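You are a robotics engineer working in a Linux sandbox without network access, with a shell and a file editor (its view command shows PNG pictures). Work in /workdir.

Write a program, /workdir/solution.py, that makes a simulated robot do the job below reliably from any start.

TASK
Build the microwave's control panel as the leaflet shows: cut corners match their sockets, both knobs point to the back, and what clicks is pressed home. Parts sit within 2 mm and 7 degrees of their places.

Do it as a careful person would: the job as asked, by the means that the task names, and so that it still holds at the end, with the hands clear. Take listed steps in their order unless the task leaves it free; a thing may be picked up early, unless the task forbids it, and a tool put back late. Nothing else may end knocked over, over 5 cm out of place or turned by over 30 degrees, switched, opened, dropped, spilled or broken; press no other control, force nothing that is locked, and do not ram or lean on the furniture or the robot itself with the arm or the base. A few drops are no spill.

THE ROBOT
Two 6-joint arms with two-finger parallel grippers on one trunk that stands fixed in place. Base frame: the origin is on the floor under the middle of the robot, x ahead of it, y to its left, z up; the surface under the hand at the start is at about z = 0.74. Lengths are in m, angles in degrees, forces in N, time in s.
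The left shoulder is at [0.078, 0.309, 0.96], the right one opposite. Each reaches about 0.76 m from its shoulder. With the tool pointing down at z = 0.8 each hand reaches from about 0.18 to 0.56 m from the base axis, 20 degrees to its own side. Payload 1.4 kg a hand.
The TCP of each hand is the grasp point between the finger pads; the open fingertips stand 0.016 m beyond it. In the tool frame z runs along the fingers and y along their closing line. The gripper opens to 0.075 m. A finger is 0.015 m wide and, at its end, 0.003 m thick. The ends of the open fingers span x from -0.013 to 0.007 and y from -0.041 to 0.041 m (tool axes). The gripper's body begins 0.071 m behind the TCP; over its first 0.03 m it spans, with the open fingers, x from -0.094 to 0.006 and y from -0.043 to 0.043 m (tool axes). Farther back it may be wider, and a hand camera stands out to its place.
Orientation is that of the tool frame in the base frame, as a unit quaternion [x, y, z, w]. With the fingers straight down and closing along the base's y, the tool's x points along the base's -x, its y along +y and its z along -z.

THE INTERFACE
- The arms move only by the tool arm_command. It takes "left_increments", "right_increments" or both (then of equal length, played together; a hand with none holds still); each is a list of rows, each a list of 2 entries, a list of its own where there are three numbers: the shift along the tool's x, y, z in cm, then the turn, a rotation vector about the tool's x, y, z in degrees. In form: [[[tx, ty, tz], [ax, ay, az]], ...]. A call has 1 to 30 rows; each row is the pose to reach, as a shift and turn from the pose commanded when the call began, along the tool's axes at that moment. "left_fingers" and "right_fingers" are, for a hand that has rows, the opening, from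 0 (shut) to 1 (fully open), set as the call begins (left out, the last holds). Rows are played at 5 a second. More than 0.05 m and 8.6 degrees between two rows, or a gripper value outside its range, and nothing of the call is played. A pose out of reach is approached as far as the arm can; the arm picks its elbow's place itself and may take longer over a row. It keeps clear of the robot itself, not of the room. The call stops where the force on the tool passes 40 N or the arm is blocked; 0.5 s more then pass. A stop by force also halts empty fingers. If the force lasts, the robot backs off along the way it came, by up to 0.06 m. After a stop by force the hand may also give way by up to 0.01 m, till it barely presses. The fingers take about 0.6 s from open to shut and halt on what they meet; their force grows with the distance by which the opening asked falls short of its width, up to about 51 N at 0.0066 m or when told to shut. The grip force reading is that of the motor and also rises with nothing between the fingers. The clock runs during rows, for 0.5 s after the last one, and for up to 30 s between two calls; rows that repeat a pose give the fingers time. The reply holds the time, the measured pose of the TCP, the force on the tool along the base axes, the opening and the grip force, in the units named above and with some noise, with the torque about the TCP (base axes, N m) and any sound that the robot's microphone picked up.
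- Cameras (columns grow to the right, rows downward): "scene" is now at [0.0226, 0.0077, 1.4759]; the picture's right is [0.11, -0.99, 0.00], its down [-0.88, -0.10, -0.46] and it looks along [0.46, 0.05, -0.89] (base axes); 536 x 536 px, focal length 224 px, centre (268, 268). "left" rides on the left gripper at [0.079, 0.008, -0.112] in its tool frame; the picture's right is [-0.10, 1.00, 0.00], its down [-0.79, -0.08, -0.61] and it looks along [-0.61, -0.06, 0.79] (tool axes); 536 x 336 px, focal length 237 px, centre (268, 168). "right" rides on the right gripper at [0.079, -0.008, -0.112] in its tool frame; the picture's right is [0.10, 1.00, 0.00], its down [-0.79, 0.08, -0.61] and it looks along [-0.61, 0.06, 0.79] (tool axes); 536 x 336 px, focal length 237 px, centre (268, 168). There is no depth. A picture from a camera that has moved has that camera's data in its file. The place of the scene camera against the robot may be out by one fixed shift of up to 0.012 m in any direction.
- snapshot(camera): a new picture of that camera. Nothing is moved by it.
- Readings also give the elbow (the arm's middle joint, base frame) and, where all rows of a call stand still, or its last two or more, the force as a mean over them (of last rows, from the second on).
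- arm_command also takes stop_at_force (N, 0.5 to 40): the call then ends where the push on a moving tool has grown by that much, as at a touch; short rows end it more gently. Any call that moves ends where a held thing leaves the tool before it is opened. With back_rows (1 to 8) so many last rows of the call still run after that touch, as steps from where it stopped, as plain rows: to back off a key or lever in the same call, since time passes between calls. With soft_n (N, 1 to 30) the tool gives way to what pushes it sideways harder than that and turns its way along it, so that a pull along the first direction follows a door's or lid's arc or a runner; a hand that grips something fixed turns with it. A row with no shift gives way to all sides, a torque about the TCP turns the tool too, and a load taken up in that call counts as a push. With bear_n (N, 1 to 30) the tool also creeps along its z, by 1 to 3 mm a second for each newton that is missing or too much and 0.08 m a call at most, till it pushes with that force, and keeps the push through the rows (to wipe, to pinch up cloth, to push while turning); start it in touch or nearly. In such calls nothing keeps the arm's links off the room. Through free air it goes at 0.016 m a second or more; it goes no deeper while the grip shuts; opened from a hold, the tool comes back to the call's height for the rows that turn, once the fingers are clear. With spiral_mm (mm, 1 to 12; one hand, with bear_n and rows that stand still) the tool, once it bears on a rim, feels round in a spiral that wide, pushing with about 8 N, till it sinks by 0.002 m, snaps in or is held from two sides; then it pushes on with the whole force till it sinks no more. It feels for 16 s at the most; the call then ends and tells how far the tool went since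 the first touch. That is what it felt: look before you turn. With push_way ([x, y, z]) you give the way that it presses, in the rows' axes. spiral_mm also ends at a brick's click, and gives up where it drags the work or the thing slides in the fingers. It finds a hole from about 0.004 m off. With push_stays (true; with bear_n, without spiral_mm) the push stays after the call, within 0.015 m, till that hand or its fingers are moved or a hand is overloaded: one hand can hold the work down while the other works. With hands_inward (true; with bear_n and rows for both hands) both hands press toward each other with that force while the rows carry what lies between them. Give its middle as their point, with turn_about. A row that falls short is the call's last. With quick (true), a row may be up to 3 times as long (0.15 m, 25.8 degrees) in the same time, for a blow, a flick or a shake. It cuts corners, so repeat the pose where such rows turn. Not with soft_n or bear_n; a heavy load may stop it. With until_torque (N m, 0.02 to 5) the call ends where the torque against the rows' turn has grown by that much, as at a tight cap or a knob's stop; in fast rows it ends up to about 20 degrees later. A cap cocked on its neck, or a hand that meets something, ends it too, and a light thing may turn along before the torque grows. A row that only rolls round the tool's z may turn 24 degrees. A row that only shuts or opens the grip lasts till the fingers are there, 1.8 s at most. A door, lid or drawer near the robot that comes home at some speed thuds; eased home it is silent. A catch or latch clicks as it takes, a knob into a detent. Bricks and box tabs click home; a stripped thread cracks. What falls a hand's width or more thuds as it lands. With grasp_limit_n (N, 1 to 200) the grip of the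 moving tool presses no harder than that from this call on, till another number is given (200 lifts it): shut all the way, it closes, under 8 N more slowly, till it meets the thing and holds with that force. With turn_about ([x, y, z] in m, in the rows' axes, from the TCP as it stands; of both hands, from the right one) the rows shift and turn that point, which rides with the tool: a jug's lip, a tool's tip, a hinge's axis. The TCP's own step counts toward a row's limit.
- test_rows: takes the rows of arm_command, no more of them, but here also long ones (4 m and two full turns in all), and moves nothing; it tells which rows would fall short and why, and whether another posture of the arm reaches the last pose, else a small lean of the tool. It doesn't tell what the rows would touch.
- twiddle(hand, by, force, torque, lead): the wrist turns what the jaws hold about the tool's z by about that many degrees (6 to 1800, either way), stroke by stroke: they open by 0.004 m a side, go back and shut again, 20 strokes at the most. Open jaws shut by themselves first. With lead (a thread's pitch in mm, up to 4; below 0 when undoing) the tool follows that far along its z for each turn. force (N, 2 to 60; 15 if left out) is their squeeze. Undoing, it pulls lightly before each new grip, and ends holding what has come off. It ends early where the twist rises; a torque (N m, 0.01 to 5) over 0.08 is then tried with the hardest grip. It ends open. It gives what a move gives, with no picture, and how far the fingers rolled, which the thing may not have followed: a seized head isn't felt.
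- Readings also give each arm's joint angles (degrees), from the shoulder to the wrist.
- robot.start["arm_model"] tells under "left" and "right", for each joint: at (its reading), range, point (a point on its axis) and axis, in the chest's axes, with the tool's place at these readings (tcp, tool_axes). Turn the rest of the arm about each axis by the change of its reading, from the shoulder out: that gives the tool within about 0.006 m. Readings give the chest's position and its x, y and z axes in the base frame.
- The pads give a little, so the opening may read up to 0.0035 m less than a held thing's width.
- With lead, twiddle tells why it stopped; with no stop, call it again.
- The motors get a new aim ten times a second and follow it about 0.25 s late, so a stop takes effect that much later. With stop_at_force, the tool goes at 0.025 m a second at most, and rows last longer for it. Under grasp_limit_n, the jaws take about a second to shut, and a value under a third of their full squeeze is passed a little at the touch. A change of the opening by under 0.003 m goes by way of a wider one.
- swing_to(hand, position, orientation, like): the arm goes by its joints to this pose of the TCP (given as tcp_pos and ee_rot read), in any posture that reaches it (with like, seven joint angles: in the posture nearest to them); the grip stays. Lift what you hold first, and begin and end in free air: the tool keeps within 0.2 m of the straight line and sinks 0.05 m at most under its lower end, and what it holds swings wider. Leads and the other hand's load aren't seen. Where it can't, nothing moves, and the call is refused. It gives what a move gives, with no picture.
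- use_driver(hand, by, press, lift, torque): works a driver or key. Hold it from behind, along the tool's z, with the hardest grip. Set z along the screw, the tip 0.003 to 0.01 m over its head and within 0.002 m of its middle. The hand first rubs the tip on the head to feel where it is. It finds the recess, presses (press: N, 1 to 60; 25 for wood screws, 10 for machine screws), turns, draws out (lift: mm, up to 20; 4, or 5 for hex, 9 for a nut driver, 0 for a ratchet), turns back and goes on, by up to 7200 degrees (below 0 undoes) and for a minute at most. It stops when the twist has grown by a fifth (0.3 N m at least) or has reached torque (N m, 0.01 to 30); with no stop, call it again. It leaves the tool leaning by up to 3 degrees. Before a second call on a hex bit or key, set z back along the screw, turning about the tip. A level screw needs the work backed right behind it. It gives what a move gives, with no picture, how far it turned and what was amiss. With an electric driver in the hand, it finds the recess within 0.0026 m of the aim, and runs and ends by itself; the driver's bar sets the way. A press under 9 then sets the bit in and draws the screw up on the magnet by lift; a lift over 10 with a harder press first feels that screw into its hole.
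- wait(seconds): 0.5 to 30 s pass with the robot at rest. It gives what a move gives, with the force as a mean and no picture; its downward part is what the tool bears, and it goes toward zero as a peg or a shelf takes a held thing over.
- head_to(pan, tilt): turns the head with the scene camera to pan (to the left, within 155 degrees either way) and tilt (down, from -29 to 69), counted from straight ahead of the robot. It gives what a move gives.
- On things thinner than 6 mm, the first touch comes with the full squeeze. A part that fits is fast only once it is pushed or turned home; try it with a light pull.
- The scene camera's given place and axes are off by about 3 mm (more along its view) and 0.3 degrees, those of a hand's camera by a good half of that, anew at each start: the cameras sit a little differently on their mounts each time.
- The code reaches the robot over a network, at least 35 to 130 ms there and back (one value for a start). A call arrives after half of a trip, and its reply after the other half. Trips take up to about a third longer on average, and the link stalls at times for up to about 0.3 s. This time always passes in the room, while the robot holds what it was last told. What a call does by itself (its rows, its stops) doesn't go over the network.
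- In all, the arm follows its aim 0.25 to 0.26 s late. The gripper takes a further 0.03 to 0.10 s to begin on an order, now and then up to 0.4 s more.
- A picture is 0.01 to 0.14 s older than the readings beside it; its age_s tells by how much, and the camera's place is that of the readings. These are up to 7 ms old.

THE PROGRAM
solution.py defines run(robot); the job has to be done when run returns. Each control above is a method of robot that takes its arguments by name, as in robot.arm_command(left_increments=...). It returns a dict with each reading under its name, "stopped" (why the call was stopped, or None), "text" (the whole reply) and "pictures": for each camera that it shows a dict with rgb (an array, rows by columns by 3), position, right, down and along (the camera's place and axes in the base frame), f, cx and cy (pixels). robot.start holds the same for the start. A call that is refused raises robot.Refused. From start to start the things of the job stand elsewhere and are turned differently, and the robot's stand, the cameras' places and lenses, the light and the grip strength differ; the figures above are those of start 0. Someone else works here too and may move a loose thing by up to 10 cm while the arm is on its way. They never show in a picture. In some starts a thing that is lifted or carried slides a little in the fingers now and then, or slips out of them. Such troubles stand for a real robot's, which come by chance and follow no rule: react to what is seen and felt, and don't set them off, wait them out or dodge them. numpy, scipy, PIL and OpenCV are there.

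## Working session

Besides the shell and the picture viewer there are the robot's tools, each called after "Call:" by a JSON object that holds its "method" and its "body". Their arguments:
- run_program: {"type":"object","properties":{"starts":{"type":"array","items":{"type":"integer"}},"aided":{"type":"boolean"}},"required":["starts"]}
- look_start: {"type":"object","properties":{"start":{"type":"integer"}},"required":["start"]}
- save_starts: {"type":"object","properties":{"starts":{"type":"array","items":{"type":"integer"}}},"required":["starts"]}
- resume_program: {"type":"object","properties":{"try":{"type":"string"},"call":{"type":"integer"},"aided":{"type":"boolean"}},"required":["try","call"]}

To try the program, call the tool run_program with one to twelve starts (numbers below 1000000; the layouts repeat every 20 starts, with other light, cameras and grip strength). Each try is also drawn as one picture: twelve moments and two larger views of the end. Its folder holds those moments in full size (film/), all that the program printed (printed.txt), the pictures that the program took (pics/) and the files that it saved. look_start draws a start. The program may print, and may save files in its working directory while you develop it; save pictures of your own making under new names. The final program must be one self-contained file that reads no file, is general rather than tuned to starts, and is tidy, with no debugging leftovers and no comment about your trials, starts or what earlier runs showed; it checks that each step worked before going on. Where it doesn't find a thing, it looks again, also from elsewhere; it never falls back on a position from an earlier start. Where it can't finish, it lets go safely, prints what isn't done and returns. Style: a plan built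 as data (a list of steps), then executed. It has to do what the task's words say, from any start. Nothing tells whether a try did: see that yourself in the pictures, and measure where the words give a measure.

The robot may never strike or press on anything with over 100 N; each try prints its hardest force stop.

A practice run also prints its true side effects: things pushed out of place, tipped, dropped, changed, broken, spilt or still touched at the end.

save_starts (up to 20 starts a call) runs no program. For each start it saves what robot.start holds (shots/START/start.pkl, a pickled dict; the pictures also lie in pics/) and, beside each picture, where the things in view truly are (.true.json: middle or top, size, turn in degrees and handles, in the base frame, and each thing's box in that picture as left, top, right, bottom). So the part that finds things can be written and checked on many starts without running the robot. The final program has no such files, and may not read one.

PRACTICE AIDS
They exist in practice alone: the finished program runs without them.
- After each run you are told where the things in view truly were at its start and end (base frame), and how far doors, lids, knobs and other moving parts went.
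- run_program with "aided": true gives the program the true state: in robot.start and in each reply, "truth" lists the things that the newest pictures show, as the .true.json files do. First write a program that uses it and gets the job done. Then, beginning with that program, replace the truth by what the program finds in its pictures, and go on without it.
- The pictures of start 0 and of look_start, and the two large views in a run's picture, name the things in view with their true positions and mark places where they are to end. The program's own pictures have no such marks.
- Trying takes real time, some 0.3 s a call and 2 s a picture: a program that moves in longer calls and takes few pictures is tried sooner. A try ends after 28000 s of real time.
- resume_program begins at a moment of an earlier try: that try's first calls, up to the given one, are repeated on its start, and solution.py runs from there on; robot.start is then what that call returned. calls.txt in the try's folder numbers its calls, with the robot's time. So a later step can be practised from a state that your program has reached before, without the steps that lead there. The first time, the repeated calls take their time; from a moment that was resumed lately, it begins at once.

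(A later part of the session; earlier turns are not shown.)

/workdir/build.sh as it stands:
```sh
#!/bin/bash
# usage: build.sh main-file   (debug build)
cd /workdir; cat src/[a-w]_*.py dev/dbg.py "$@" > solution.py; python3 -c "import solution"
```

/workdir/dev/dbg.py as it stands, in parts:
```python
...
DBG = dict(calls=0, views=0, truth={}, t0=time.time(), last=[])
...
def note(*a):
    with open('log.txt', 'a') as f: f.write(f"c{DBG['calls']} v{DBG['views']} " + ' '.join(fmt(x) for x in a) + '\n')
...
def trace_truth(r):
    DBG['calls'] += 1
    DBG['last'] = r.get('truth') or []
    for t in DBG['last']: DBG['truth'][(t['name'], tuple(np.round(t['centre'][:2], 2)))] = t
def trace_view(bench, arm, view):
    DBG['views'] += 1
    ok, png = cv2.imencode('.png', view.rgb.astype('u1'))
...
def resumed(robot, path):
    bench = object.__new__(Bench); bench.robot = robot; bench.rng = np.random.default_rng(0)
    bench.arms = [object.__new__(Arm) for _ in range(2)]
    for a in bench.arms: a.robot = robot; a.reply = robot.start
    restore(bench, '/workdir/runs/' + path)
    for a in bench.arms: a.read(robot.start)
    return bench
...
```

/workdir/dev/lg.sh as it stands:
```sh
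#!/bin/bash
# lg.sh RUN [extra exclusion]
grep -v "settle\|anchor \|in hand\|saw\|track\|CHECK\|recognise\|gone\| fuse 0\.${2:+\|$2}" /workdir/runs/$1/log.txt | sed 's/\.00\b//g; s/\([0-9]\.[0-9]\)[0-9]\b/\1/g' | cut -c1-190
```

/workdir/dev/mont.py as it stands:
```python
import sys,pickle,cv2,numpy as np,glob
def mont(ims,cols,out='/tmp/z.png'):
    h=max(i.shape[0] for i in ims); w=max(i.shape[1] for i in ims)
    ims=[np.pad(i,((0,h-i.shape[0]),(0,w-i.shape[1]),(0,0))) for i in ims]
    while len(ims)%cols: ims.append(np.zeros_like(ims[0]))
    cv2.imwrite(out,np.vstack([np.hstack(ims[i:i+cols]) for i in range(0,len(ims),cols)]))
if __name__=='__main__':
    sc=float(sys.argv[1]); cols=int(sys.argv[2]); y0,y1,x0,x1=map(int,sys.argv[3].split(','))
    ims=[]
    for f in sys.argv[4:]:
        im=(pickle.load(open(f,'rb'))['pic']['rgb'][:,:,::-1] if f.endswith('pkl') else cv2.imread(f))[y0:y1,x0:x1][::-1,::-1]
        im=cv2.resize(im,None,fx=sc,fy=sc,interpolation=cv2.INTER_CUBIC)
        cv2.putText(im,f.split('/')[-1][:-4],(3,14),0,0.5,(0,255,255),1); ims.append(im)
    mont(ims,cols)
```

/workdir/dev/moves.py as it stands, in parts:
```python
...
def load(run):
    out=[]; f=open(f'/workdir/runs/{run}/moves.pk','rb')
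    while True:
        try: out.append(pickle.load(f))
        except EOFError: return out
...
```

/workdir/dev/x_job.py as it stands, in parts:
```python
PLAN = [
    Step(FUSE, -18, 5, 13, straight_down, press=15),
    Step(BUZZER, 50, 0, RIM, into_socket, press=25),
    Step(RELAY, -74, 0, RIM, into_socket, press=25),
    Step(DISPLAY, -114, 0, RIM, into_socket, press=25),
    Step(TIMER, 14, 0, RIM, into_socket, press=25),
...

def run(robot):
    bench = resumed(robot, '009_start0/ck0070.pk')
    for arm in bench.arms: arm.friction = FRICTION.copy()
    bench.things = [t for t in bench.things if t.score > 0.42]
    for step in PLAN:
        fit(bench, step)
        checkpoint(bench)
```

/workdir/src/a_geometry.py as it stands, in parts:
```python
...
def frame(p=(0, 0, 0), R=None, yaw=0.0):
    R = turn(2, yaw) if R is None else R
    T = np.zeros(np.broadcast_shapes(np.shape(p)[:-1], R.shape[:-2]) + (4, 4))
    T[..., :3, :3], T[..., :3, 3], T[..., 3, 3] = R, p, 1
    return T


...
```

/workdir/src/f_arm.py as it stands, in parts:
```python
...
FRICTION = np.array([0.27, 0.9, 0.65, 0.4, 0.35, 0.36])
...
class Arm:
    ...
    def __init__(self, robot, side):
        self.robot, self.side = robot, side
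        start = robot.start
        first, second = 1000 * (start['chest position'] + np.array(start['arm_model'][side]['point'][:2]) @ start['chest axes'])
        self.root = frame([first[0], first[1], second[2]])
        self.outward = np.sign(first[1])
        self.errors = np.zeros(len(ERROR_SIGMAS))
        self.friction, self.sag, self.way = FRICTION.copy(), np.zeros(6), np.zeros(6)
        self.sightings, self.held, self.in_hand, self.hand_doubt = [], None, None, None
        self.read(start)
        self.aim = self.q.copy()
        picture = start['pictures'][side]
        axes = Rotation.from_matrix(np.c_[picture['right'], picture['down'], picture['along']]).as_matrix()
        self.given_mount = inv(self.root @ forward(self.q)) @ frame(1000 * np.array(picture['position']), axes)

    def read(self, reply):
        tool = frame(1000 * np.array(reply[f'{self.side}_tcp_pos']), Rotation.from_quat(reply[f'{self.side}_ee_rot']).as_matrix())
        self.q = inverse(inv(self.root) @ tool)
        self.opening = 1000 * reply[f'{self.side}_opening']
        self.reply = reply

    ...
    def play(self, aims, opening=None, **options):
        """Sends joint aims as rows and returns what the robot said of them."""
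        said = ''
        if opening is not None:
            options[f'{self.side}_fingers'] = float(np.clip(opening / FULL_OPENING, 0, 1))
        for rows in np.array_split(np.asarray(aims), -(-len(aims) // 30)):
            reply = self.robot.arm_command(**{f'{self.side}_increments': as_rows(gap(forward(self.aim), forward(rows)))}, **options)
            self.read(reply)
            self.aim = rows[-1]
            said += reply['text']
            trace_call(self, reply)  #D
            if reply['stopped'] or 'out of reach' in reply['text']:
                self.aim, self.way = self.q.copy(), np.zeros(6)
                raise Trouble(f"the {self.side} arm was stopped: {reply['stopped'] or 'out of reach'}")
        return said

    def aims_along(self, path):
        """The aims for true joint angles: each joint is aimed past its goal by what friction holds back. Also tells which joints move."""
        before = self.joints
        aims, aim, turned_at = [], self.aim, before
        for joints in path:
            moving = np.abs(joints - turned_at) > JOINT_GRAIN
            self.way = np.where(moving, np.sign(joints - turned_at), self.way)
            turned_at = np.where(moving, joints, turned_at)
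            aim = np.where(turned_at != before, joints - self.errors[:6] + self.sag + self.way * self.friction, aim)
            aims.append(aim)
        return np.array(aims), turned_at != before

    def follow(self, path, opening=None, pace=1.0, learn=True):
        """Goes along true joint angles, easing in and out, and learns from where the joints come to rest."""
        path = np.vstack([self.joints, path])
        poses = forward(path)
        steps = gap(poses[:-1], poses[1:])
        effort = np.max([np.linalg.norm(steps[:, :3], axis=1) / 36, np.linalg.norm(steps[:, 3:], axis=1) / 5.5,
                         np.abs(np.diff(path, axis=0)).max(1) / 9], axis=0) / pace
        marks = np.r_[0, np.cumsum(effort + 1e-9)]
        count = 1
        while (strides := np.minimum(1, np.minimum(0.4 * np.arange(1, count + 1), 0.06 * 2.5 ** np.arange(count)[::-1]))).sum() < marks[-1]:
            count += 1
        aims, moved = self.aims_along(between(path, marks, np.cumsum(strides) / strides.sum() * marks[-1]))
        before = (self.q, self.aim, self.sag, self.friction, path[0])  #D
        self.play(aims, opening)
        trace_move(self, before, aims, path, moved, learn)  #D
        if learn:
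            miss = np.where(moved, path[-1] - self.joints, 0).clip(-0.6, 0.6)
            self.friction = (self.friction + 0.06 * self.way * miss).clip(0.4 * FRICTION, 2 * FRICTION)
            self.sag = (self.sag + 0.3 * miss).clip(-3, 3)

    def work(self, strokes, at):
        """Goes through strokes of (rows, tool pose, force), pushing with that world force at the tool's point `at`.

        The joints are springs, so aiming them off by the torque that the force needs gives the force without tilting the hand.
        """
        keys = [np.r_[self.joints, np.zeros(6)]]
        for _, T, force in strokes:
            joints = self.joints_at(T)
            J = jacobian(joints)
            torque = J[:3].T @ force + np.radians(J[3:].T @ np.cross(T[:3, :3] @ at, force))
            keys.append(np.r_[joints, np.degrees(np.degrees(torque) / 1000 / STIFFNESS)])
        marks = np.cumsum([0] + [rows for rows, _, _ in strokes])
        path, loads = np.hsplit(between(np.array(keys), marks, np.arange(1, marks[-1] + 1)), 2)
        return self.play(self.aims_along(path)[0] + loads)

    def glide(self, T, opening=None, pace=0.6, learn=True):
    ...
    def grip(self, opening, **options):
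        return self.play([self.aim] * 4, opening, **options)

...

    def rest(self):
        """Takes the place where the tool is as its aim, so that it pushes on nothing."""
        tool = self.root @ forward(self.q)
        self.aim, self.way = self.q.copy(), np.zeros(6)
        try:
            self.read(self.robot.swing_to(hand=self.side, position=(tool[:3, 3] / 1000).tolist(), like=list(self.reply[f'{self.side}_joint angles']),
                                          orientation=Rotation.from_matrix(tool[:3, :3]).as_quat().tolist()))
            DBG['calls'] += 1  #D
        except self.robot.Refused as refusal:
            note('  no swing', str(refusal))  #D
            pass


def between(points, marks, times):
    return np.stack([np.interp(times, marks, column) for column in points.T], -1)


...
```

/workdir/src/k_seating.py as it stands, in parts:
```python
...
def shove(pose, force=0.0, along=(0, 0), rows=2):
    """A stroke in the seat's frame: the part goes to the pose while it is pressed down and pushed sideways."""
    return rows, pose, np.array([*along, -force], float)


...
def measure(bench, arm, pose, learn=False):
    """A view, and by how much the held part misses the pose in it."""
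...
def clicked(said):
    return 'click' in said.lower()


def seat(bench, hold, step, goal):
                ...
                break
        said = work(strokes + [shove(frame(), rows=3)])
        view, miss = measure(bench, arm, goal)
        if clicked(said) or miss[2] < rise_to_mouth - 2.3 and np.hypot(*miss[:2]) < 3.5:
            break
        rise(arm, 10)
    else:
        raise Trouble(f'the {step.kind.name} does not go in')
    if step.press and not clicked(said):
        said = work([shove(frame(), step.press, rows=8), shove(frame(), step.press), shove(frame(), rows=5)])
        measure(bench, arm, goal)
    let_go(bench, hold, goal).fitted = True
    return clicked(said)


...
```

```bash
cd /workdir
dev/lg.sh 021_start0 | grep -v "way\|inspect" | head -150; tail -8 runs/021_start0/log.txt; python3 dev/show.py 021_start0 3 tip 150 151 152 152r
```

```text
c71 v31 PICK fuse [512.8 335.2] 116.2 left cost 0.1 width 32 opening 52 pitch 30 heading -63.7
c86 v34   gripped 30.7 51.4
c93 v37   MISS True [0.4 -1.1 23.6 -0.2 -0.1 0.2] [[e fuse [506 1 789] [786 793] -90 1]]
c98 v38   MISS True [-0.0 0.1 -0.1 0.7 0.1 0.5] [[e fuse [505 0 777] [774 781] -90 1]]
c100 v39   MISS True [2.2 0.8 5.0 -0.5 0.1 -0.1] []
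c102 v40   MISS True [0.5 -1.3 4.5 0.1 0.1 -0.0] [[e fuse [507 1 771] [767 774] -90 1]]
c105 v41   AFTER [0.1 -0.1 -1.8 -0.9 -0.1 -0.7] 0.7 [[e fuse [506 -2 770] [765 774] -90 44]]
c106 v41 POKE [508.8 -12.1 27.6] left pitch 23 heading 0
c111 v42 TEXT [heard: snap]
c111 v42   poked [0.2 0.9 -0.3 -0.4 -0 0.1]
c113 v43   AFTER [0.1 -0.3 2.6 -2.8 -0 -0.0] 0.8 [[e fuse [506 -2 766] [760 771] -87 45]]
c114 v43   test right hand would fall short: row 3, 4, 5, 6 (row 3: the arm would meet the other arm; short by 0.129 m and 20.0 degrees; another posture of the arm reaches the last pose)
c115 v43   test right hand would fall short: row 3, 4, 5, 6 (row 3: the arm would meet the other arm; short by 0.134 m and 16.0 degrees; another posture of the arm reaches the last pose)
c116 v43   test right hand would fall short: row 3, 4, 5, 6 (row 3: the arm would meet the other arm; short by 0.123 m and 10.0 degrees; no clear posture reaches the last pose from here; it 
c117 v43   test right hand would fall short: row 3, 4, 5, 6 (row 3: the arm would meet the other arm; short by 0.101 m and 19.0 degrees; another posture of the arm reaches the last pose)
c118 v43   test right hand would fall short: row 3, 4, 5, 6 (row 3: the arm would meet the other arm; short by 0.111 m and 17.0 degrees; another posture of the arm reaches the last pose)
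c119 v43 PICK buzzer [348.7 176.9] -2.5 left cost 0.1 width 16 opening 36 pitch 30 heading 57.4
c127 v46   gripped 14.1 50.7
c134 v49   MISS True [-1.7 0.8 21.3 -0.2 0.3 0.2] [[buzzer [505 -68 784] [777 792] -139 1]]
c137 v50   MISS True [0.0 0.2 -2.1 -0.1 0.5 -0.4] [[buzzer [503 -68 773] [765 781] -139 5]]
c139 v51   MISS True [14.4 11.7 4.9 2.5 -2.9 -0.7] [[buzzer [516 -84 768] [760 776] -138 6]]
c144 v52   MISS True [0.5 0.0 0.7 -0.0 0.3 0.3] [[buzzer [503 -71 776] [767 784] -138 7]]
c145 v52 TEXT [heard: snap]
c146 v53   MISS True [0.4 0.9 -0.0 -0.2 -0.1 0.3] [[buzzer [505 -70 763] [756 770] -138 1]]
c148 v54   MISS True [1.1 1.6 -0.7 0.6 -0.1 -0.7] [[buzzer [505 -70 763] [756 770] -138 0]]
c151 v55   AFTER [0.2 0.5 0.9 -0.2 0.8 -0.1] 0.7 [[buzzer [505 -70 763] [756 770] -138 0]]
c152 v55 PICK relay [375.2 96.0] -7.9 left cost 0.0 width 22 opening 42 pitch 16 heading -7.9
c165 v58   gripped 20.8 50.8
c172 v61   MISS True [2.0 2.1 22.7 0.9 0.3 0.4] [[relay [507 53 788] [779 797] -89 2]]
c175 v62   MISS True [0.5 -0.4 -0.9 -0.1 0.3 0.0] [[relay [507 56 776] [766 786] -89 6]]
c176 v62 TEXT [heard: snap]
c177 v63   MISS True [0.6 -0.3 -1.0 -0.5 0.4 -0.3] [[relay [505 54 765] [756 774] -90 3]]
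c179 v64   MISS True [0.6 -0.4 -1.0 -0.4 0.4 -0.3] [[relay [505 54 765] [756 774] -89 2]]
c182 v65   AFTER [-0.2 -0.2 -0.0 -0.8 0.1 0.1] 0.8 [[relay [505 54 765] [756 773] -90 0]]
c183 v65 PICK display module [503.4 205.4] -109.2 left cost 0.0 width 28 opening 48 pitch 16 heading -109.2
c191 v68   gripped 27.2 50.6
c198 v71   MISS True [-0.0 0.1 20.5 0.4 0.0 0.1] [[module [506 96 787] [778 796] -89 1]]
c204 v72   MISS True [-0.3 1.2 3.2 0.2 -0.2 0.1] [[module [506 98 782] [769 794] -90 8]]
c205 v72 TEXT [heard: snap]
c206 v73   MISS True [2.2 -0.4 -1.4 0.7 0.0 -0.3] [[module [505 94 765] [756 774] -90 1]]
c207 v73 TEXT [heard: pop]
c208 v74   MISS True [2.3 -0.4 -1.1 0.2 -0.2 -0.2] [[module [505 94 765] [756 775] -90 1]]
c211 v75   AFTER [0.7 -0.4 0.2 1.7 0.5 -0.2] 0.8 [[module [505 94 766] [757 775] -90 0]]
c212 v75 PICK timer [358.0 343.2] -67.4 left cost 0.1 width 42 opening 62 pitch 30 heading 22.5
c220 v78   gripped 40.9 51
c227 v81   MISS True [2.9 -4.6 17.6 0.2 -0.0 -0.4] [[ timer [499 -37 791] [774 809] -90 1]]
c233 v82   MISS True [-1.0 -1.5 -0.5 -0.2 0.4 0.1] [[ timer [501 -34 785] [764 806] -90 7]]
c235 v83   MISS True [0.1 -0.8 0.0 -0.0 0.1 0.2] [[ timer [502 -36 785] [765 806] -90 7]]
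c237 v84   MISS True [0.2 1.6 0.5 -0.2 0.3 -0.2] [[ timer [505 -34 774] [756 792] -90 1]]
c239 v85   MISS True [0.3 1.3 1.3 0.5 -0.0 -0.1] [[ timer [505 -34 775] [757 792] -90 0]]
c240 v85 TEXT [heard: pop]
c242 v86   AFTER [0.1 1.1 -0.0 -0.0 0.3 0.4] 0.8 [[ timer [505 -34 774] [756 791] -90 0]]
c243 v86 PICK selector [578.7 150.7] -175.9 left cost 0.1 width 30 opening 50 pitch 30 heading -86.0
c252 v89   gripped 28.7 50.8
c259 v92   MISS True [-0.0 -0.0 20.8 -0.2 -0.1 -0.1] [[lector [504 24 795] [777 813] -90 1]]
c261 v93   MISS True [0.5 -0.6 0.3 -0.1 -0.7 0.3] [[lector [503 24 786] [765 806] -90 8]]
c263 v94   MISS True [0.3 1.7 0.1 -0.6 -0.1 -0.1] [[lector [505 24 774] [756 791] -91 1]]
c265 v95   MISS True [0.1 1.5 0.4 0.5 0.3 -0.1] [[lector [505 24 774] [756 792] -91 1]]
c266 v95 TEXT [heard: pop, pop]
c268 v96   AFTER [0.2 0.8 0.3 0.2 -0.2 -0.0] 0.8 [[lector [505 24 774] [756 791] -90 0]]
c269 v96 PICK microswitch [488.8 -244.8] 52.2 right cost 0.0 width 20 opening 40 pitch 16 heading 52.2
c274 v97 TROUBLE the microswitch is not where it was
c275 v97 PICK microswitch [384.2 -170.6] 161.8 right cost 0.0 width 12 opening 32 pitch 16 heading 71.8
c283 v100   gripped 11.1 51
c287 v102 PUT [370 -160] 30
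c291 v103   down [-2.9 0.2 -1.1 -0.1 0.2 -0.2]
c294 v103 PICK microswitch [367.3 -161.2] 29.7 right cost 0.0 width 12 opening 32 pitch 16 heading -60.2
c302 v106   gripped 10.8 50.4
c309 v109   MISS True [0.1 -2.0 23.7 -1.0 0.3 0.1] [[switch [506 -94 788] [779 796] -90 1]]
c314 v110   MISS True [-1.7 -0.7 -1.5 0.1 0.2 -0.0] [[switch [503 -94 774] [765 784] -90 8]]
c316 v111   MISS True [-0.1 -0.3 -0.6 0.3 -0.1 0.0] [[switch [503 -93 775] [766 785] -90 9]]
c317 v111 TEXT [heard: snap]
c318 v112   MISS True [0.2 -1.0 0.1 0.3 -0.6 -0.4] [[switch [505 -94 764] [756 773] -90 0]]
c320 v113   MISS True [0.2 -1.4 0.3 -0.7 -0.5 -0.2] [[switch [505 -94 764] [756 773] -90 0]]
c323 v114   AFTER [-0.4 -0.2 0.4 -0.9 2.0 -0.6] 0.8 [[switch [505 -94 764] [756 773] -90 0]]
c371 v128 PICK microswitch [471.3 -330.7] 42.0 right cost 0.0 width 20 opening 40 pitch 16 heading 42.0
c380 v131   gripped 18.9 51.1
c387 v134   MISS True [1.2 -2.1 22.9 -1.0 0.9 0.3] [[switch [507 -119 788] [780 797] 91 2]]
c391 v135   MISS True [1.1 0.0 -0.4 0.3 -0.0 -0.0] [[switch [507 -121 777] [768 787] 90 6]]
c392 v135 TEXT [heard: snap]
c393 v136   MISS True [1.2 0.3 -1.2 0.4 -0.2 0.5] [[switch [505 -118 764] [756 773] 91 3]]
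c395 v137   MISS True [0.9 0.2 -1.0 0.2 -0.3 0.1] [[switch [505 -118 764] [756 773] 91 2]]
c398 v138   AFTER [0.2 0.2 1.3 0.6 -3.1 0.1] 0.8 [[switch [505 -118 764] [756 773] 91 0]]
c399 v138 PICK door plunger [373.7 -264.1] 40.5 right cost 0.0 width 24 opening 44 pitch 16 heading -49.4
c407 v141   gripped 23.2 51.1
c414 v144   MISS True [-0.8 -0.4 22.2 -0.0 0.1 0.4] [[lunger [504 -147 795] [779 810] -90 0]]
c416 v145   MISS True [0.8 0.3 -0.1 -0.1 0.3 0.0] [[lunger [502 -145 784] [766 802] -90 8]]
c418 v146   MISS True [-0.3 -1.5 -0.7 -0.3 0.3 0.0] [[lunger [505 -146 771] [756 787] -90 0]]
c420 v147   MISS True [-0.3 -1.2 -0.5 -0.1 0.2 -0.1] [[lunger [505 -146 772] [756 787] -90 1]]
c421 v147 TEXT [heard: pop]
c423 v148   AFTER [-0.4 -0.3 0 -0.7 0.1 -0.1] 0.8 [[lunger [505 -146 772] [756 787] -90 0]]
c424 v148 PICK start keycap [553.4 -173.9] 161.4 right cost 0.1 width 19.8 opening 39.8 pitch 30 heading -18.5
c432 v151   gripped 18.8 51
c433 v152 TROUBLE lost sight of the start keycap
c428 v149   settle [-1.10 -0.76 -2.32]
c429 v150   track [-0.13 -0.54 -0.14 0.10 -0.07 1.41] 0.83 z -1.02 tool [-5.01 -1.48 -10.74 0.99 0.19 1.51]
c429 v150   settle [-1.35 -1.08 11.82]
c430 v150   settle [1.12 -0.76 0.36]
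c431 v151   track [-0.02 0.65 0.10 -0.07 -0.01 -0.57] 0.81 z -0.92 tool [-1.18 0.21 0.40 -0.16 -0.15 -0.50]
c432 v151   gripped 18.80 51.00
c433 v152   track [0.00 0.00 0.00 0.00 -0.00 0.00] 0.00 z -0.92 tool [-0.34 0.05 0.71 0.17 -0.02 -0.10]
c433 v152 TROUBLE lost sight of the start keycap
```

View /tmp/z.png

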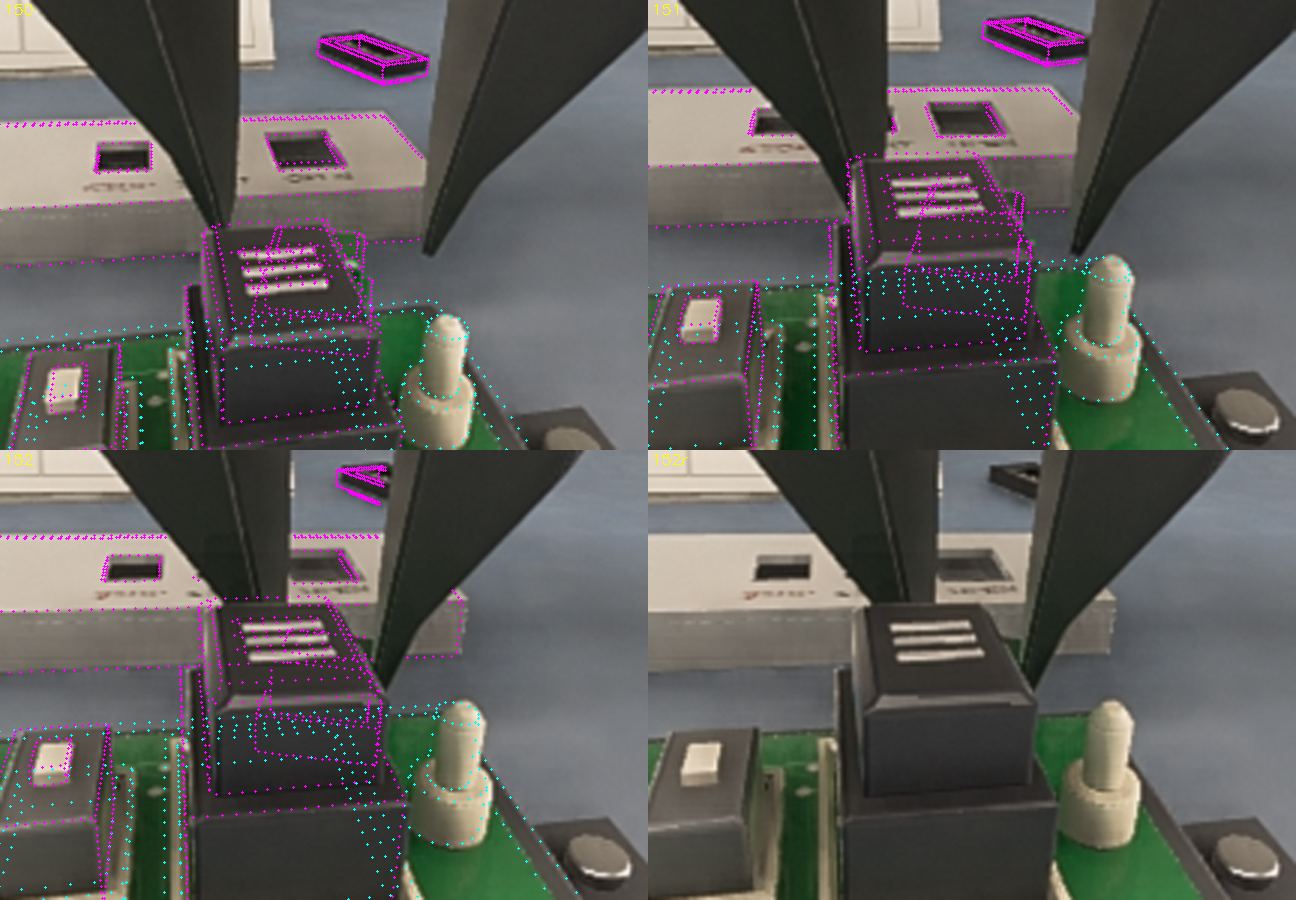

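```bash
cd /workdir && ls runs/021_start0 | grep -v "^v\|^ck" ; sed -n '200,212p;232,243p;260,268p' runs/021_start0/calls.txt | cut -c1-260; cat runs/021_start0/printed.txt | head -30; ls runs; ls runs/00[1-4]*/ | head -60
```

```text
calls.txt
film
film.png
log.txt
moves.pk
pics
printed.txt
solution.py
200 309.0 s arm_command
201 310.2 s arm_command
202 311.3 s arm_command
203 312.5 s arm_command
204 312.6 s snapshot
205 318.1 s arm_command
206 318.2 s snapshot
207 322.0 s arm_command
208 322.1 s snapshot
209 323.8 s arm_command
210 325.5 s arm_command
211 325.6 s snapshot
212 326.1 s test_rows
232 351.6 s arm_command
233 351.6 s snapshot
234 353.1 s arm_command
235 353.1 s snapshot
236 358.7 s arm_command
237 358.8 s snapshot
238 362.6 s arm_command
239 362.6 s snapshot
240 364.2 s arm_command
241 365.8 s arm_command
242 365.9 s snapshot
243 366.4 s test_rows
260 388.8 s arm_command
261 388.9 s snapshot
262 394.4 s arm_command
263 394.5 s snapshot
264 398.3 s arm_command
265 398.4 s snapshot
266 400.1 s arm_command
267 401.7 s arm_command
268 401.9 s snapshot
Traceback (most recent call last):
  File "solution.py", line 1702, in run
    fit(bench, step)
    ~~~^^^^^^^^^^^^^
  File "solution.py", line 1679, in fit
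    hold = pick(bench, thing, routes.picks(thing.pose))
  File "solution.py", line 1397, in pick
    pose, doubt = follow_up(spread(1.5, 1.5, 0.2, 0.5, 0.5, 1 if kind is FASCIA else 4))
                  ~~~~~~~~~^^^^^^^^^^^^^^^^^^^^^^^^^^^^^^^^^^^^^^^^^^^^^^^^^^^^^^^^^^^^^
  File "solution.py", line 1381, in follow_up
    raise Trouble(f'lost sight of the {kind.name}')
<run_path>.Trouble: lost sight of the start keycap
002_start1
003_start0
004_start0
005_start0
006_start13
006_start2
007_start18
007_start7
007_start9
008_start18
009_start0
009_start15
010_start0
011_start0
012_start0
013_start0
014_start0
015_start0
016_start0
017_start0
018_start0
019_start0
020_start0
021_start0
runs/002_start1/:
pics

runs/003_start0/:
calls.txt
film
film.png
pics
printed.txt
solution.py

runs/004_start0/:
calls.txt
film
film.png
leaf10.pkl
leaf2.pkl
leaf3.pkl
leaf7.pkl
leaf8.pkl
leaf9.pkl
pics
printed.txt
solution.py
```

```bash
cd /workdir && ls runs/004_start0/pics; ls runs/021_start0/pics | head; cat dev/mont.py dev/crop.py; python3 - <<'E'
import pickle,cv2,numpy as np,sys
sys.path.insert(0,'dev')
from mont import mont
ims=[]
for n in (2,3,7,8,9,10):
    d=pickle.load(open(f'runs/004_start0/leaf{n}.pkl','rb'))
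    p=d['pic'] if 'pic' in d else d
    print(p.keys())
    rgb=np.asarray(p['rgb'])
    ims.append(cv2.resize(np.ascontiguousarray(rgb[::-1,::-1,::-1]),None,fx=1.5,fy=1.5,interpolation=cv2.INTER_CUBIC))
mont(ims,2)
E
```

```text
000_left.json
000_left.png
000_right.json
000_right.png
000_scene.json
000_scene.png
004_right.json
004_right.png
006_right.json
006_right.png
013_left.json
013_left.png
015_left.json
015_left.png
017_left.json
017_left.png
019_left.json
019_left.png
097_left.json
097_left.png
101_left.json
101_left.png
107_left.json
107_left.png
109_left.json
109_left.png
112_left.json
112_left.png
import sys,pickle,cv2,numpy as np,glob
def mont(ims,cols,out='/tmp/z.png'):
    h=max(i.shape[0] for i in ims); w=max(i.shape[1] for i in ims)
    ims=[np.pad(i,((0,h-i.shape[0]),(0,w-i.shape[1]),(0,0))) for i in ims]
    while len(ims)%cols: ims.append(np.zeros_like(ims[0]))
    cv2.imwrite(out,np.vstack([np.hstack(ims[i:i+cols]) for i in range(0,len(ims),cols)]))
if __name__=='__main__':
    sc=float(sys.argv[1]); cols=int(sys.argv[2]); y0,y1,x0,x1=map(int,sys.argv[3].split(','))
    ims=[]
    for f in sys.argv[4:]:
        im=(pickle.load(open(f,'rb'))['pic']['rgb'][:,:,::-1] if f.endswith('pkl') else cv2.imread(f))[y0:y1,x0:x1][::-1,::-1]
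        im=cv2.resize(im,None,fx=sc,fy=sc,interpolation=cv2.INTER_CUBIC)
        cv2.putText(im,f.split('/')[-1][:-4],(3,14),0,0.5,(0,255,255),1); ims.append(im)
    mont(ims,cols)
import sys,pickle,cv2,numpy as np,glob,re
from mont import mont
def proj(pic,P):
    d=np.array(P)-pic['position']; z=d@pic['along']
    return np.array([pic['cx']+pic['f']*(d@pic['right'])/z, pic['cy']+pic['f']*(d@pic['down'])/z])
ims=[]
for nm in sys.argv[3:]:
  for f in sorted(glob.glob(f'/workdir/runs/006_*/{nm}*.pkl')):
    d=pickle.load(open(f,'rb')); name=re.match(r'([a-z_]+)\d',f.split('/')[-1]).group(1).replace('_',' ')
    tcp=np.array(d['read'][d['side']+'_tcp_pos'])
    c=[t for t in d['truth'] if t['name']==name]
    if not c: continue
    t=min(c,key=lambda t:np.linalg.norm(tcp-t['centre']))
    u,v=proj(d['pic'],t['centre']); h=int(sys.argv[1]); sc=float(sys.argv[2])
    im=cv2.getRectSubPix(d['pic']['rgb'][:,:,::-1].copy(),(2*h+1,2*h+1),(round(u),round(v)))[::-1,::-1]
    im=cv2.resize(im,None,fx=sc,fy=sc,interpolation=cv2.INTER_CUBIC)
    cv2.putText(im,f.split('start')[1][:-4] if 'keycap' not in f else f[-22:-4],(3,14),0,0.5,(0,255,255),1); ims.append(im)
mont(ims,8)
dict_keys(['position', 'right', 'down', 'along', 'f', 'cx', 'cy', 'age_s', 'rgb'])
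dict_keys(['position', 'right', 'down', 'along', 'f', 'cx', 'cy', 'age_s', 'rgb'])
dict_keys(['position', 'right', 'down', 'along', 'f', 'cx', 'cy', 'age_s', 'rgb'])
dict_keys(['position', 'right', 'down', 'along', 'f', 'cx', 'cy', 'age_s', 'rgb'])
dict_keys(['position', 'right', 'down', 'along', 'f', 'cx', 'cy', 'age_s', 'rgb'])
dict_keys(['position', 'right', 'down', 'along', 'f', 'cx', 'cy', 'age_s', 'rgb'])
```

View /tmp/z.png

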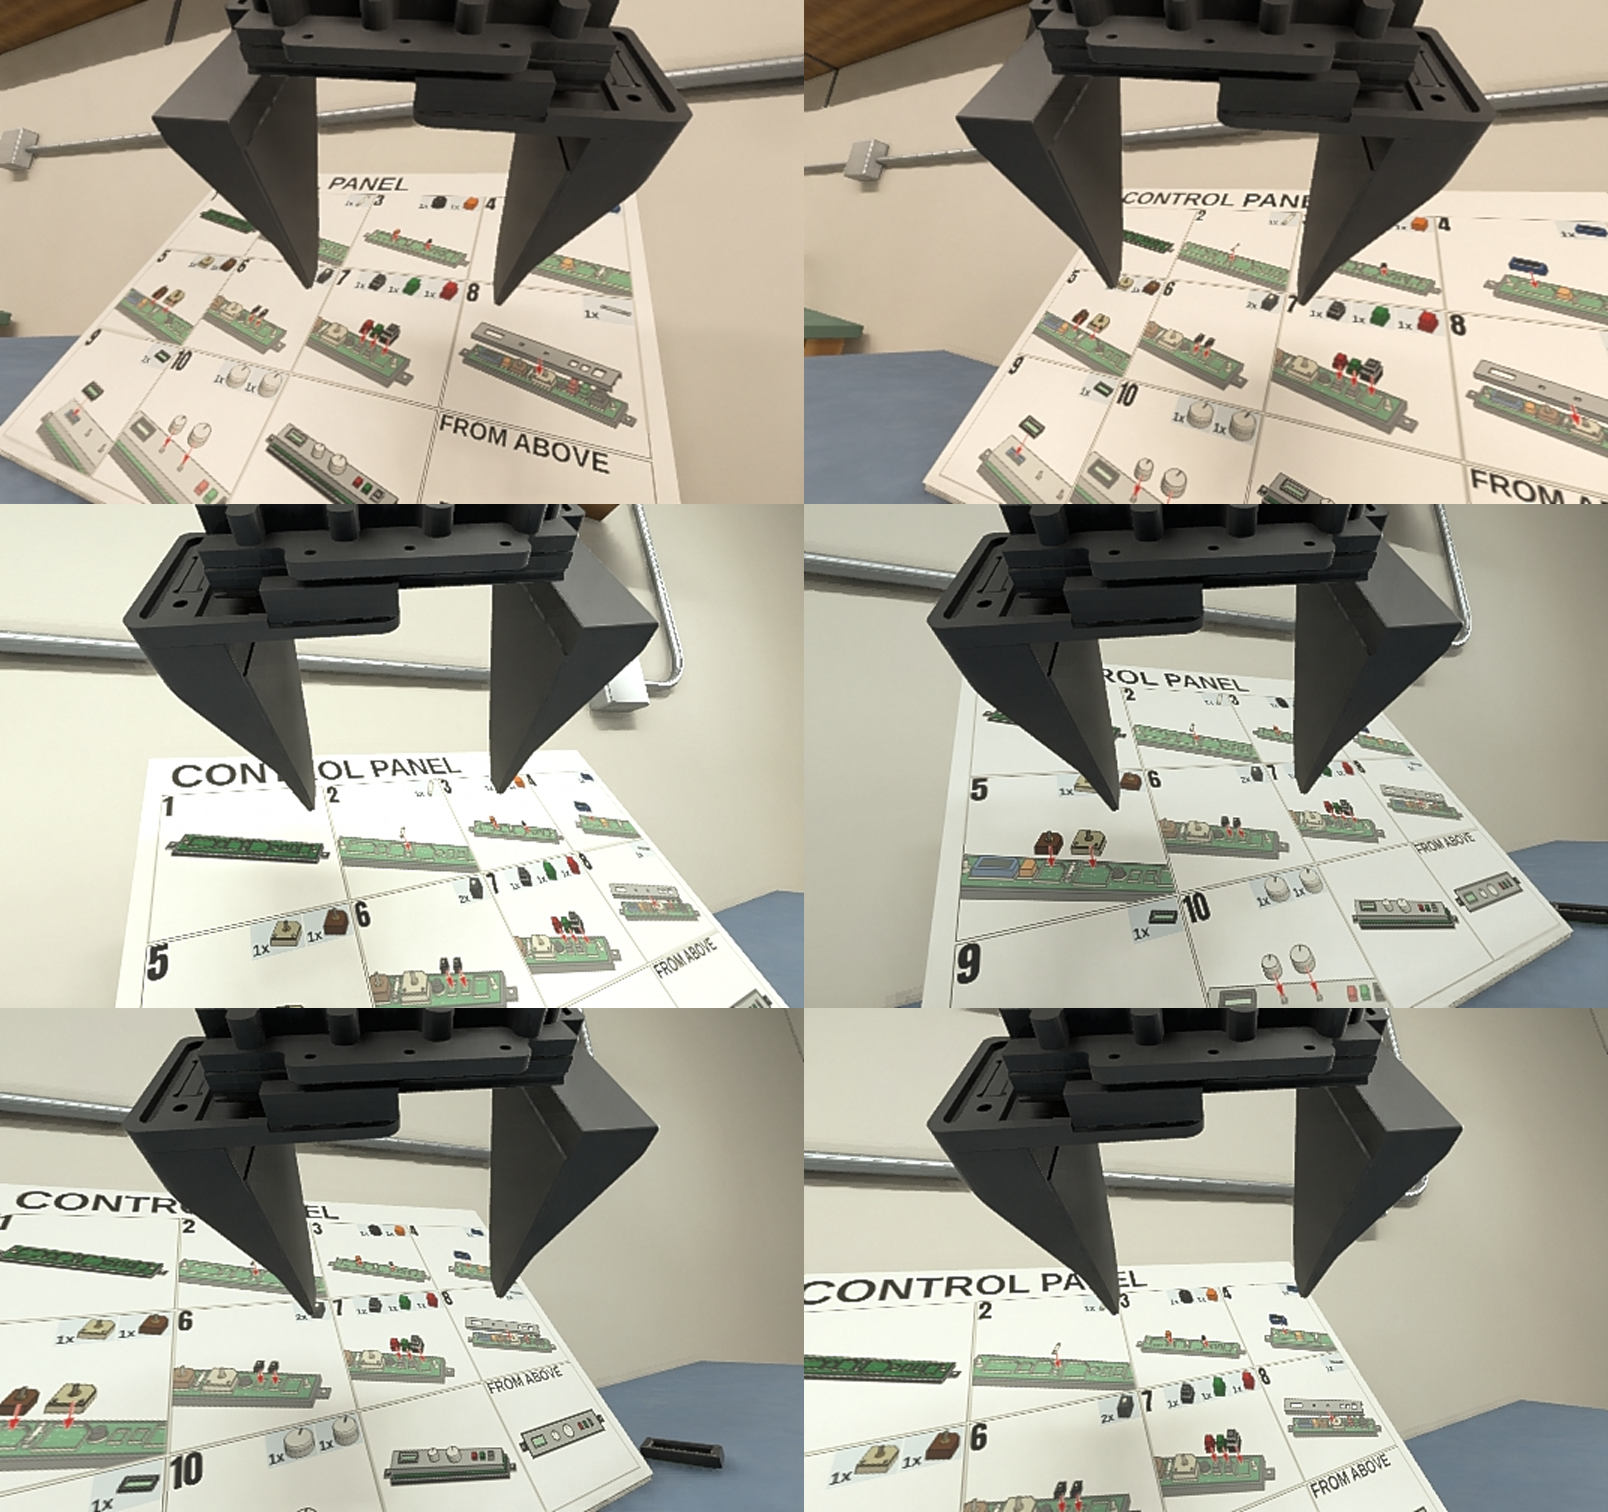

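```bash
cd /workdir && python3 - <<'E'
import pickle,numpy as np
last={}
for n in range(37,153):
    d=pickle.load(open(f'runs/021_start0/v{n:03d}.pkl','rb'))
    for t in d['truth']:
        if t['name'] in('glass fuse','cartridge fuse') or 'fuse' in t['name']:
            s=(tuple(np.round(np.array(t['centre'])*1000,1)),t['yaw'],t['tilt'])
            if last.get(t['name'])!=s: print(n,t['name'],s)
            last[t['name']]=s
print(d['truth'][0])
E
grep -n "SEAT" runs/021_start0/log.txt
```

```text
37 line fuse ((np.float64(506.0), np.float64(1.0), np.float64(789.0)), -90.0, 1)
38 line fuse ((np.float64(505.0), np.float64(0.0), np.float64(777.0)), -90.0, 1)
39 line fuse ((np.float64(504.0), np.float64(3.0), np.float64(771.0)), -91.0, 0)
40 line fuse ((np.float64(507.0), np.float64(1.0), np.float64(771.0)), -90.0, 1)
41 line fuse ((np.float64(506.0), np.float64(-2.0), np.float64(770.0)), -90.0, 44)
43 line fuse ((np.float64(506.0), np.float64(-2.0), np.float64(766.0)), -87.0, 45)
86 line fuse ((np.float64(506.0), np.float64(-2.0), np.float64(766.0)), -88.0, 28)
96 line fuse ((np.float64(507.0), np.float64(-2.0), np.float64(769.0)), -83.0, 71)
{'name': 'power selector', 'centre': [0.505, 0.024, 0.774], 'size': [0.03, 0.034, 0.035], 'yaw': -90.0, 'tilt': 0, 'foot_top_z': [0.756, 0.791]}
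17:c90 v36 SEAT 88.82 pitch 29.82 heading -92.98 leeway 28.12 tip 1.47
66:c131 v48 SEAT -91.18 pitch 30.44 heading -32.03 leeway 31.09 tip 5.71
116:c169 v60 SEAT -91.18 pitch 17.42 heading -90.33 leeway 27.04 tip 7.24
151:c195 v70 SEAT -91.18 pitch 16.19 heading -90.10 leeway 28.30 tip 5.35
189:c224 v80 SEAT -91.18 pitch 29.38 heading -0.84 leeway 31.04 tip 7.64
232:c256 v91 SEAT -91.18 pitch 29.28 heading -1.38 leeway 49.10 tip 6.10
292:c306 v108 SEAT 88.82 pitch 16.93 heading -1.28 leeway 48.73 tip 5.42
341:c384 v133 SEAT 88.82 pitch 17.61 heading 89.36 leeway 39.31 tip 5.60
377:c411 v143 SEAT 88.82 pitch 15.70 heading -1.07 leeway 51.52 tip 7.41
```

```bash
cd /workdir && python3 - <<'E'
import re
s=open('dev/dbg.py').read()
s=s.replace("""    DBG['last'] = r.get('truth') or []
""","""    DBG['last'] = r.get('truth') or []
    if 'heard' in r['text']: note('SNAPSHOT TEXT', [l for l in r['text'].split('\\n') if 'heard' in l])
""")
open('dev/dbg.py','w').write(s)
s=open('src/k_seating.py').read()
s=s.replace("return 'click' in said.lower()","return 'snap' in said.lower()")
s=s.replace("""    if step.press and not clicked(said):
        said = work(""","""    if HOOK: HOOK(bench, arm, hold, goal, work, step)  #D
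    if step.press and not clicked(said):
        said = work(""")
open('src/k_seating.py','w').write(s)
s=open('dev/x_job.py').read()
s=s.replace("def run(robot):","""def HOOK(bench, arm, hold, goal, work, step):
    def test(name, force, along=(0, 0), pose=frame(), rows=5):
        note('TEST', name, force, along)
        work([shove(pose, force, along, rows=rows), shove(pose, force, along)])
        arm.aim = arm.aim
        note('   force', arm.reply[f'{arm.side}_ft_force'])
        v, miss = measure(bench, arm, goal)
        return miss
    def slack():
        work([shove(frame(), 0, rows=3)])
    for f in (-3, -6, -9, -13, -18):
        if test('pull', f)[2] > 1.5: break
    for f in (3, 7, 12, 25):
        test('push', f)
    for f in (-3, -6, -9, -13, -18):
        if test('pull', f)[2] > 1.5: break
    test('push', 7)
    for f in (6, 12):
        test('side', 3, (0, f))
    test('push', 7)
    slack()


def run(robot):""")
s=s.replace("    for step in PLAN:\n","    for step in (PLAN[4], PLAN[2], PLAN[8]):\n        step.press = 0\n")
open('dev/x_pop.py','w').write(s)
s=open('src/f_arm.py').read()
print(s.count('keys = [np.r_[self.joints, np.zeros(6)]]'))
E
grep -n "keys = " src/f_arm.py
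```

```text
1
129:        keys = [np.r_[self.joints, np.zeros(6)]]
```

```bash
cd /workdir && python3 - <<'E'
s=open('src/f_arm.py').read()
s=s.replace("self.friction, self.sag, self.way = FRICTION.copy(), np.zeros(6), np.zeros(6)","self.friction, self.sag, self.way, self.load = FRICTION.copy(), np.zeros(6), np.zeros(6), np.zeros(6)")
s=s.replace("self.aim, self.way = self.q.copy(), np.zeros(6)\n                raise","self.aim, self.way, self.load = self.q.copy(), np.zeros(6), np.zeros(6)\n                raise")
s=s.replace("aims, aim, turned_at = [], self.aim, before","aims, aim, turned_at = [], self.aim - self.load, before")
s=s.replace("""        self.play(aims, opening)
""","""        self.load = np.zeros(6)
        self.play(aims, opening)
""")
s=s.replace("keys = [np.r_[self.joints, np.zeros(6)]]","keys = [np.r_[self.joints, self.load]]")
s=s.replace("""        return self.play(self.aims_along(path)[0] + loads)
""","""        aims, self.load = self.aims_along(path)[0] + loads, loads[-1]
        return self.play(aims)
""")
i=s.index("    def rest(self):"); j=s.index("def between(")
s=s[:i].rstrip()+"\n\n\n"+s[j:]
open('src/f_arm.py','w').write(s)
s=open('dev/dbg.py').read()
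s=s.replace("for a in bench.arms: a.robot = robot; a.reply = robot.start","for a in bench.arms: a.robot = robot; a.reply = robot.start; a.load = np.zeros(6)")
open('dev/dbg.py','w').write(s)
E
./build.sh dev/x_pop.py
```

```text
(no output)
```

Call:
{"method": "resume_program", "body": {"try": "009_start0", "call": 70, "aided": true}}

```text
start 0: the program crashed; ended at 173 s after 24 calls; force stops 0; side effects: none; picture: runs/022_start0/film.png
truly, at the start (base frame, m): power selector middle [0.571, 0.163, 0.758], turned -176.0 degrees; clockwork timer middle [0.347, 0.347, 0.758], turned -66.0 degrees; stop keycap middle [0.683, 0.011, 0.751], turned 75.0 degrees; start keycap middle [0.553, -0.163, 0.751], turned 163.0 degrees; door plunger middle [0.375, -0.255, 0.756], turned -137.0 degrees; display module middle [0.496, 0.216, 0.749], turned -107.0 degrees; relay middle [0.37, 0.099, 0.748], turned -9.0 degrees; buzzer middle [0.342, 0.18, 0.747], turned -49.0 degrees; line fuse middle [0.502, 0.342, 0.755], turned -62.0 degrees; microswitch middle [0.383, -0.164, 0.748], turned -18.0 degrees; fascia middle [0.618, -0.048, 0.748], turned -90.0 degrees; display bezel middle [0.754, -0.238, 0.746], turned -159.0 degrees; small knob middle [0.278, -0.018, 0.749], turned -98.0 degrees; large knob middle [0.547, -0.353, 0.749], turned -42.0 degrees; grooved block middle [0.502, 0.342, 0.747], turned -62.0 degrees
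truly, at the end (base frame, m): power selector middle [0.571, 0.163, 0.758], turned -176.0 degrees; clockwork timer middle [0.439, 0.277, 0.758], turned -73.0 degrees; stop keycap middle [0.683, 0.011, 0.751], turned 75.0 degrees; start keycap middle [0.553, -0.163, 0.751], turned 163.0 degrees; door plunger middle [0.375, -0.255, 0.756], turned -137.0 degrees; display module middle [0.496, 0.216, 0.749], turned -107.0 degrees; relay middle [0.37, 0.099, 0.748], turned -9.0 degrees; fascia middle [0.618, -0.048, 0.748], turned -90.0 degrees; display bezel middle [0.754, -0.238, 0.746], turned -159.0 degrees; small knob middle [0.278, -0.018, 0.749], turned -98.0 degrees; large knob middle [0.547, -0.353, 0.749], turned -42.0 degrees; grooved block middle [0.502, 0.342, 0.747], turned -62.0 degrees; leaflet middle [0.829, 0.028, 0.873], turned -86.0 degrees
Traceback (most recent call last):
  File "solution.py", line 1718, in run
    fit(bench, step)
    ~~~^^^^^^^^^^^^^
  File "solution.py", line 1680, in fit
    click = seat(bench, hold, step, pose)
  File "solution.py", line 1520, in seat
    travel(arm, raised(goal, rise_to_mouth + 16) @ inv(arm.in_hand), terrain_of(bench))
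    ~~~~~~^^^^^^^^^^^^^^^^^^^^^^^^^^^^^^^^^^^^^^^^^^^^^^^^^^^^^^^^^^^^^^^^^^^^^^^^^^^^^
  File "solution.py", line 1104, in travel
    arm.follow(path, opening)
    ~~~~~~~~~~^^^^^^^^^^^^^^^
  File "solution.py", line 623, in follow
    self.play(aims, opening)
    ~~~~~~~~~^^^^^^^^^^^^^^^
  File "solution.py", line 594, in play
    raise Trouble(f"the {self.side} arm was stopped: {reply['stopped'] or 'out of reach'}")
<run_path>.Trouble: the left arm was stopped: stopped in row 10 (left hand): the held thing left the tool; the commanded pose is now the measured one
```

```bash
cd /workdir && python3 dev/show.py 021_start0 6 110,200,215,335 38r 39r 40r 41r 42r 43r; cp /tmp/z.png /tmp/a.png; ls runs/005_start0/ | head -40
```

```text
b00.pkl
b01.pkl
b02.pkl
b03.pkl
b04.pkl
b05.pkl
b06.pkl
b07.pkl
b08.pkl
b09.pkl
b10.pkl
b11.pkl
b12.pkl
b13.pkl
b14.pkl
b15.pkl
b16.pkl
b17.pkl
b18.pkl
b19.pkl
b20.pkl
b21.pkl
b22.pkl
b23.pkl
b24.pkl
b25.pkl
b26.pkl
b27.pkl
calls.txt
film
film.png
pics
printed.txt
solution.py
```

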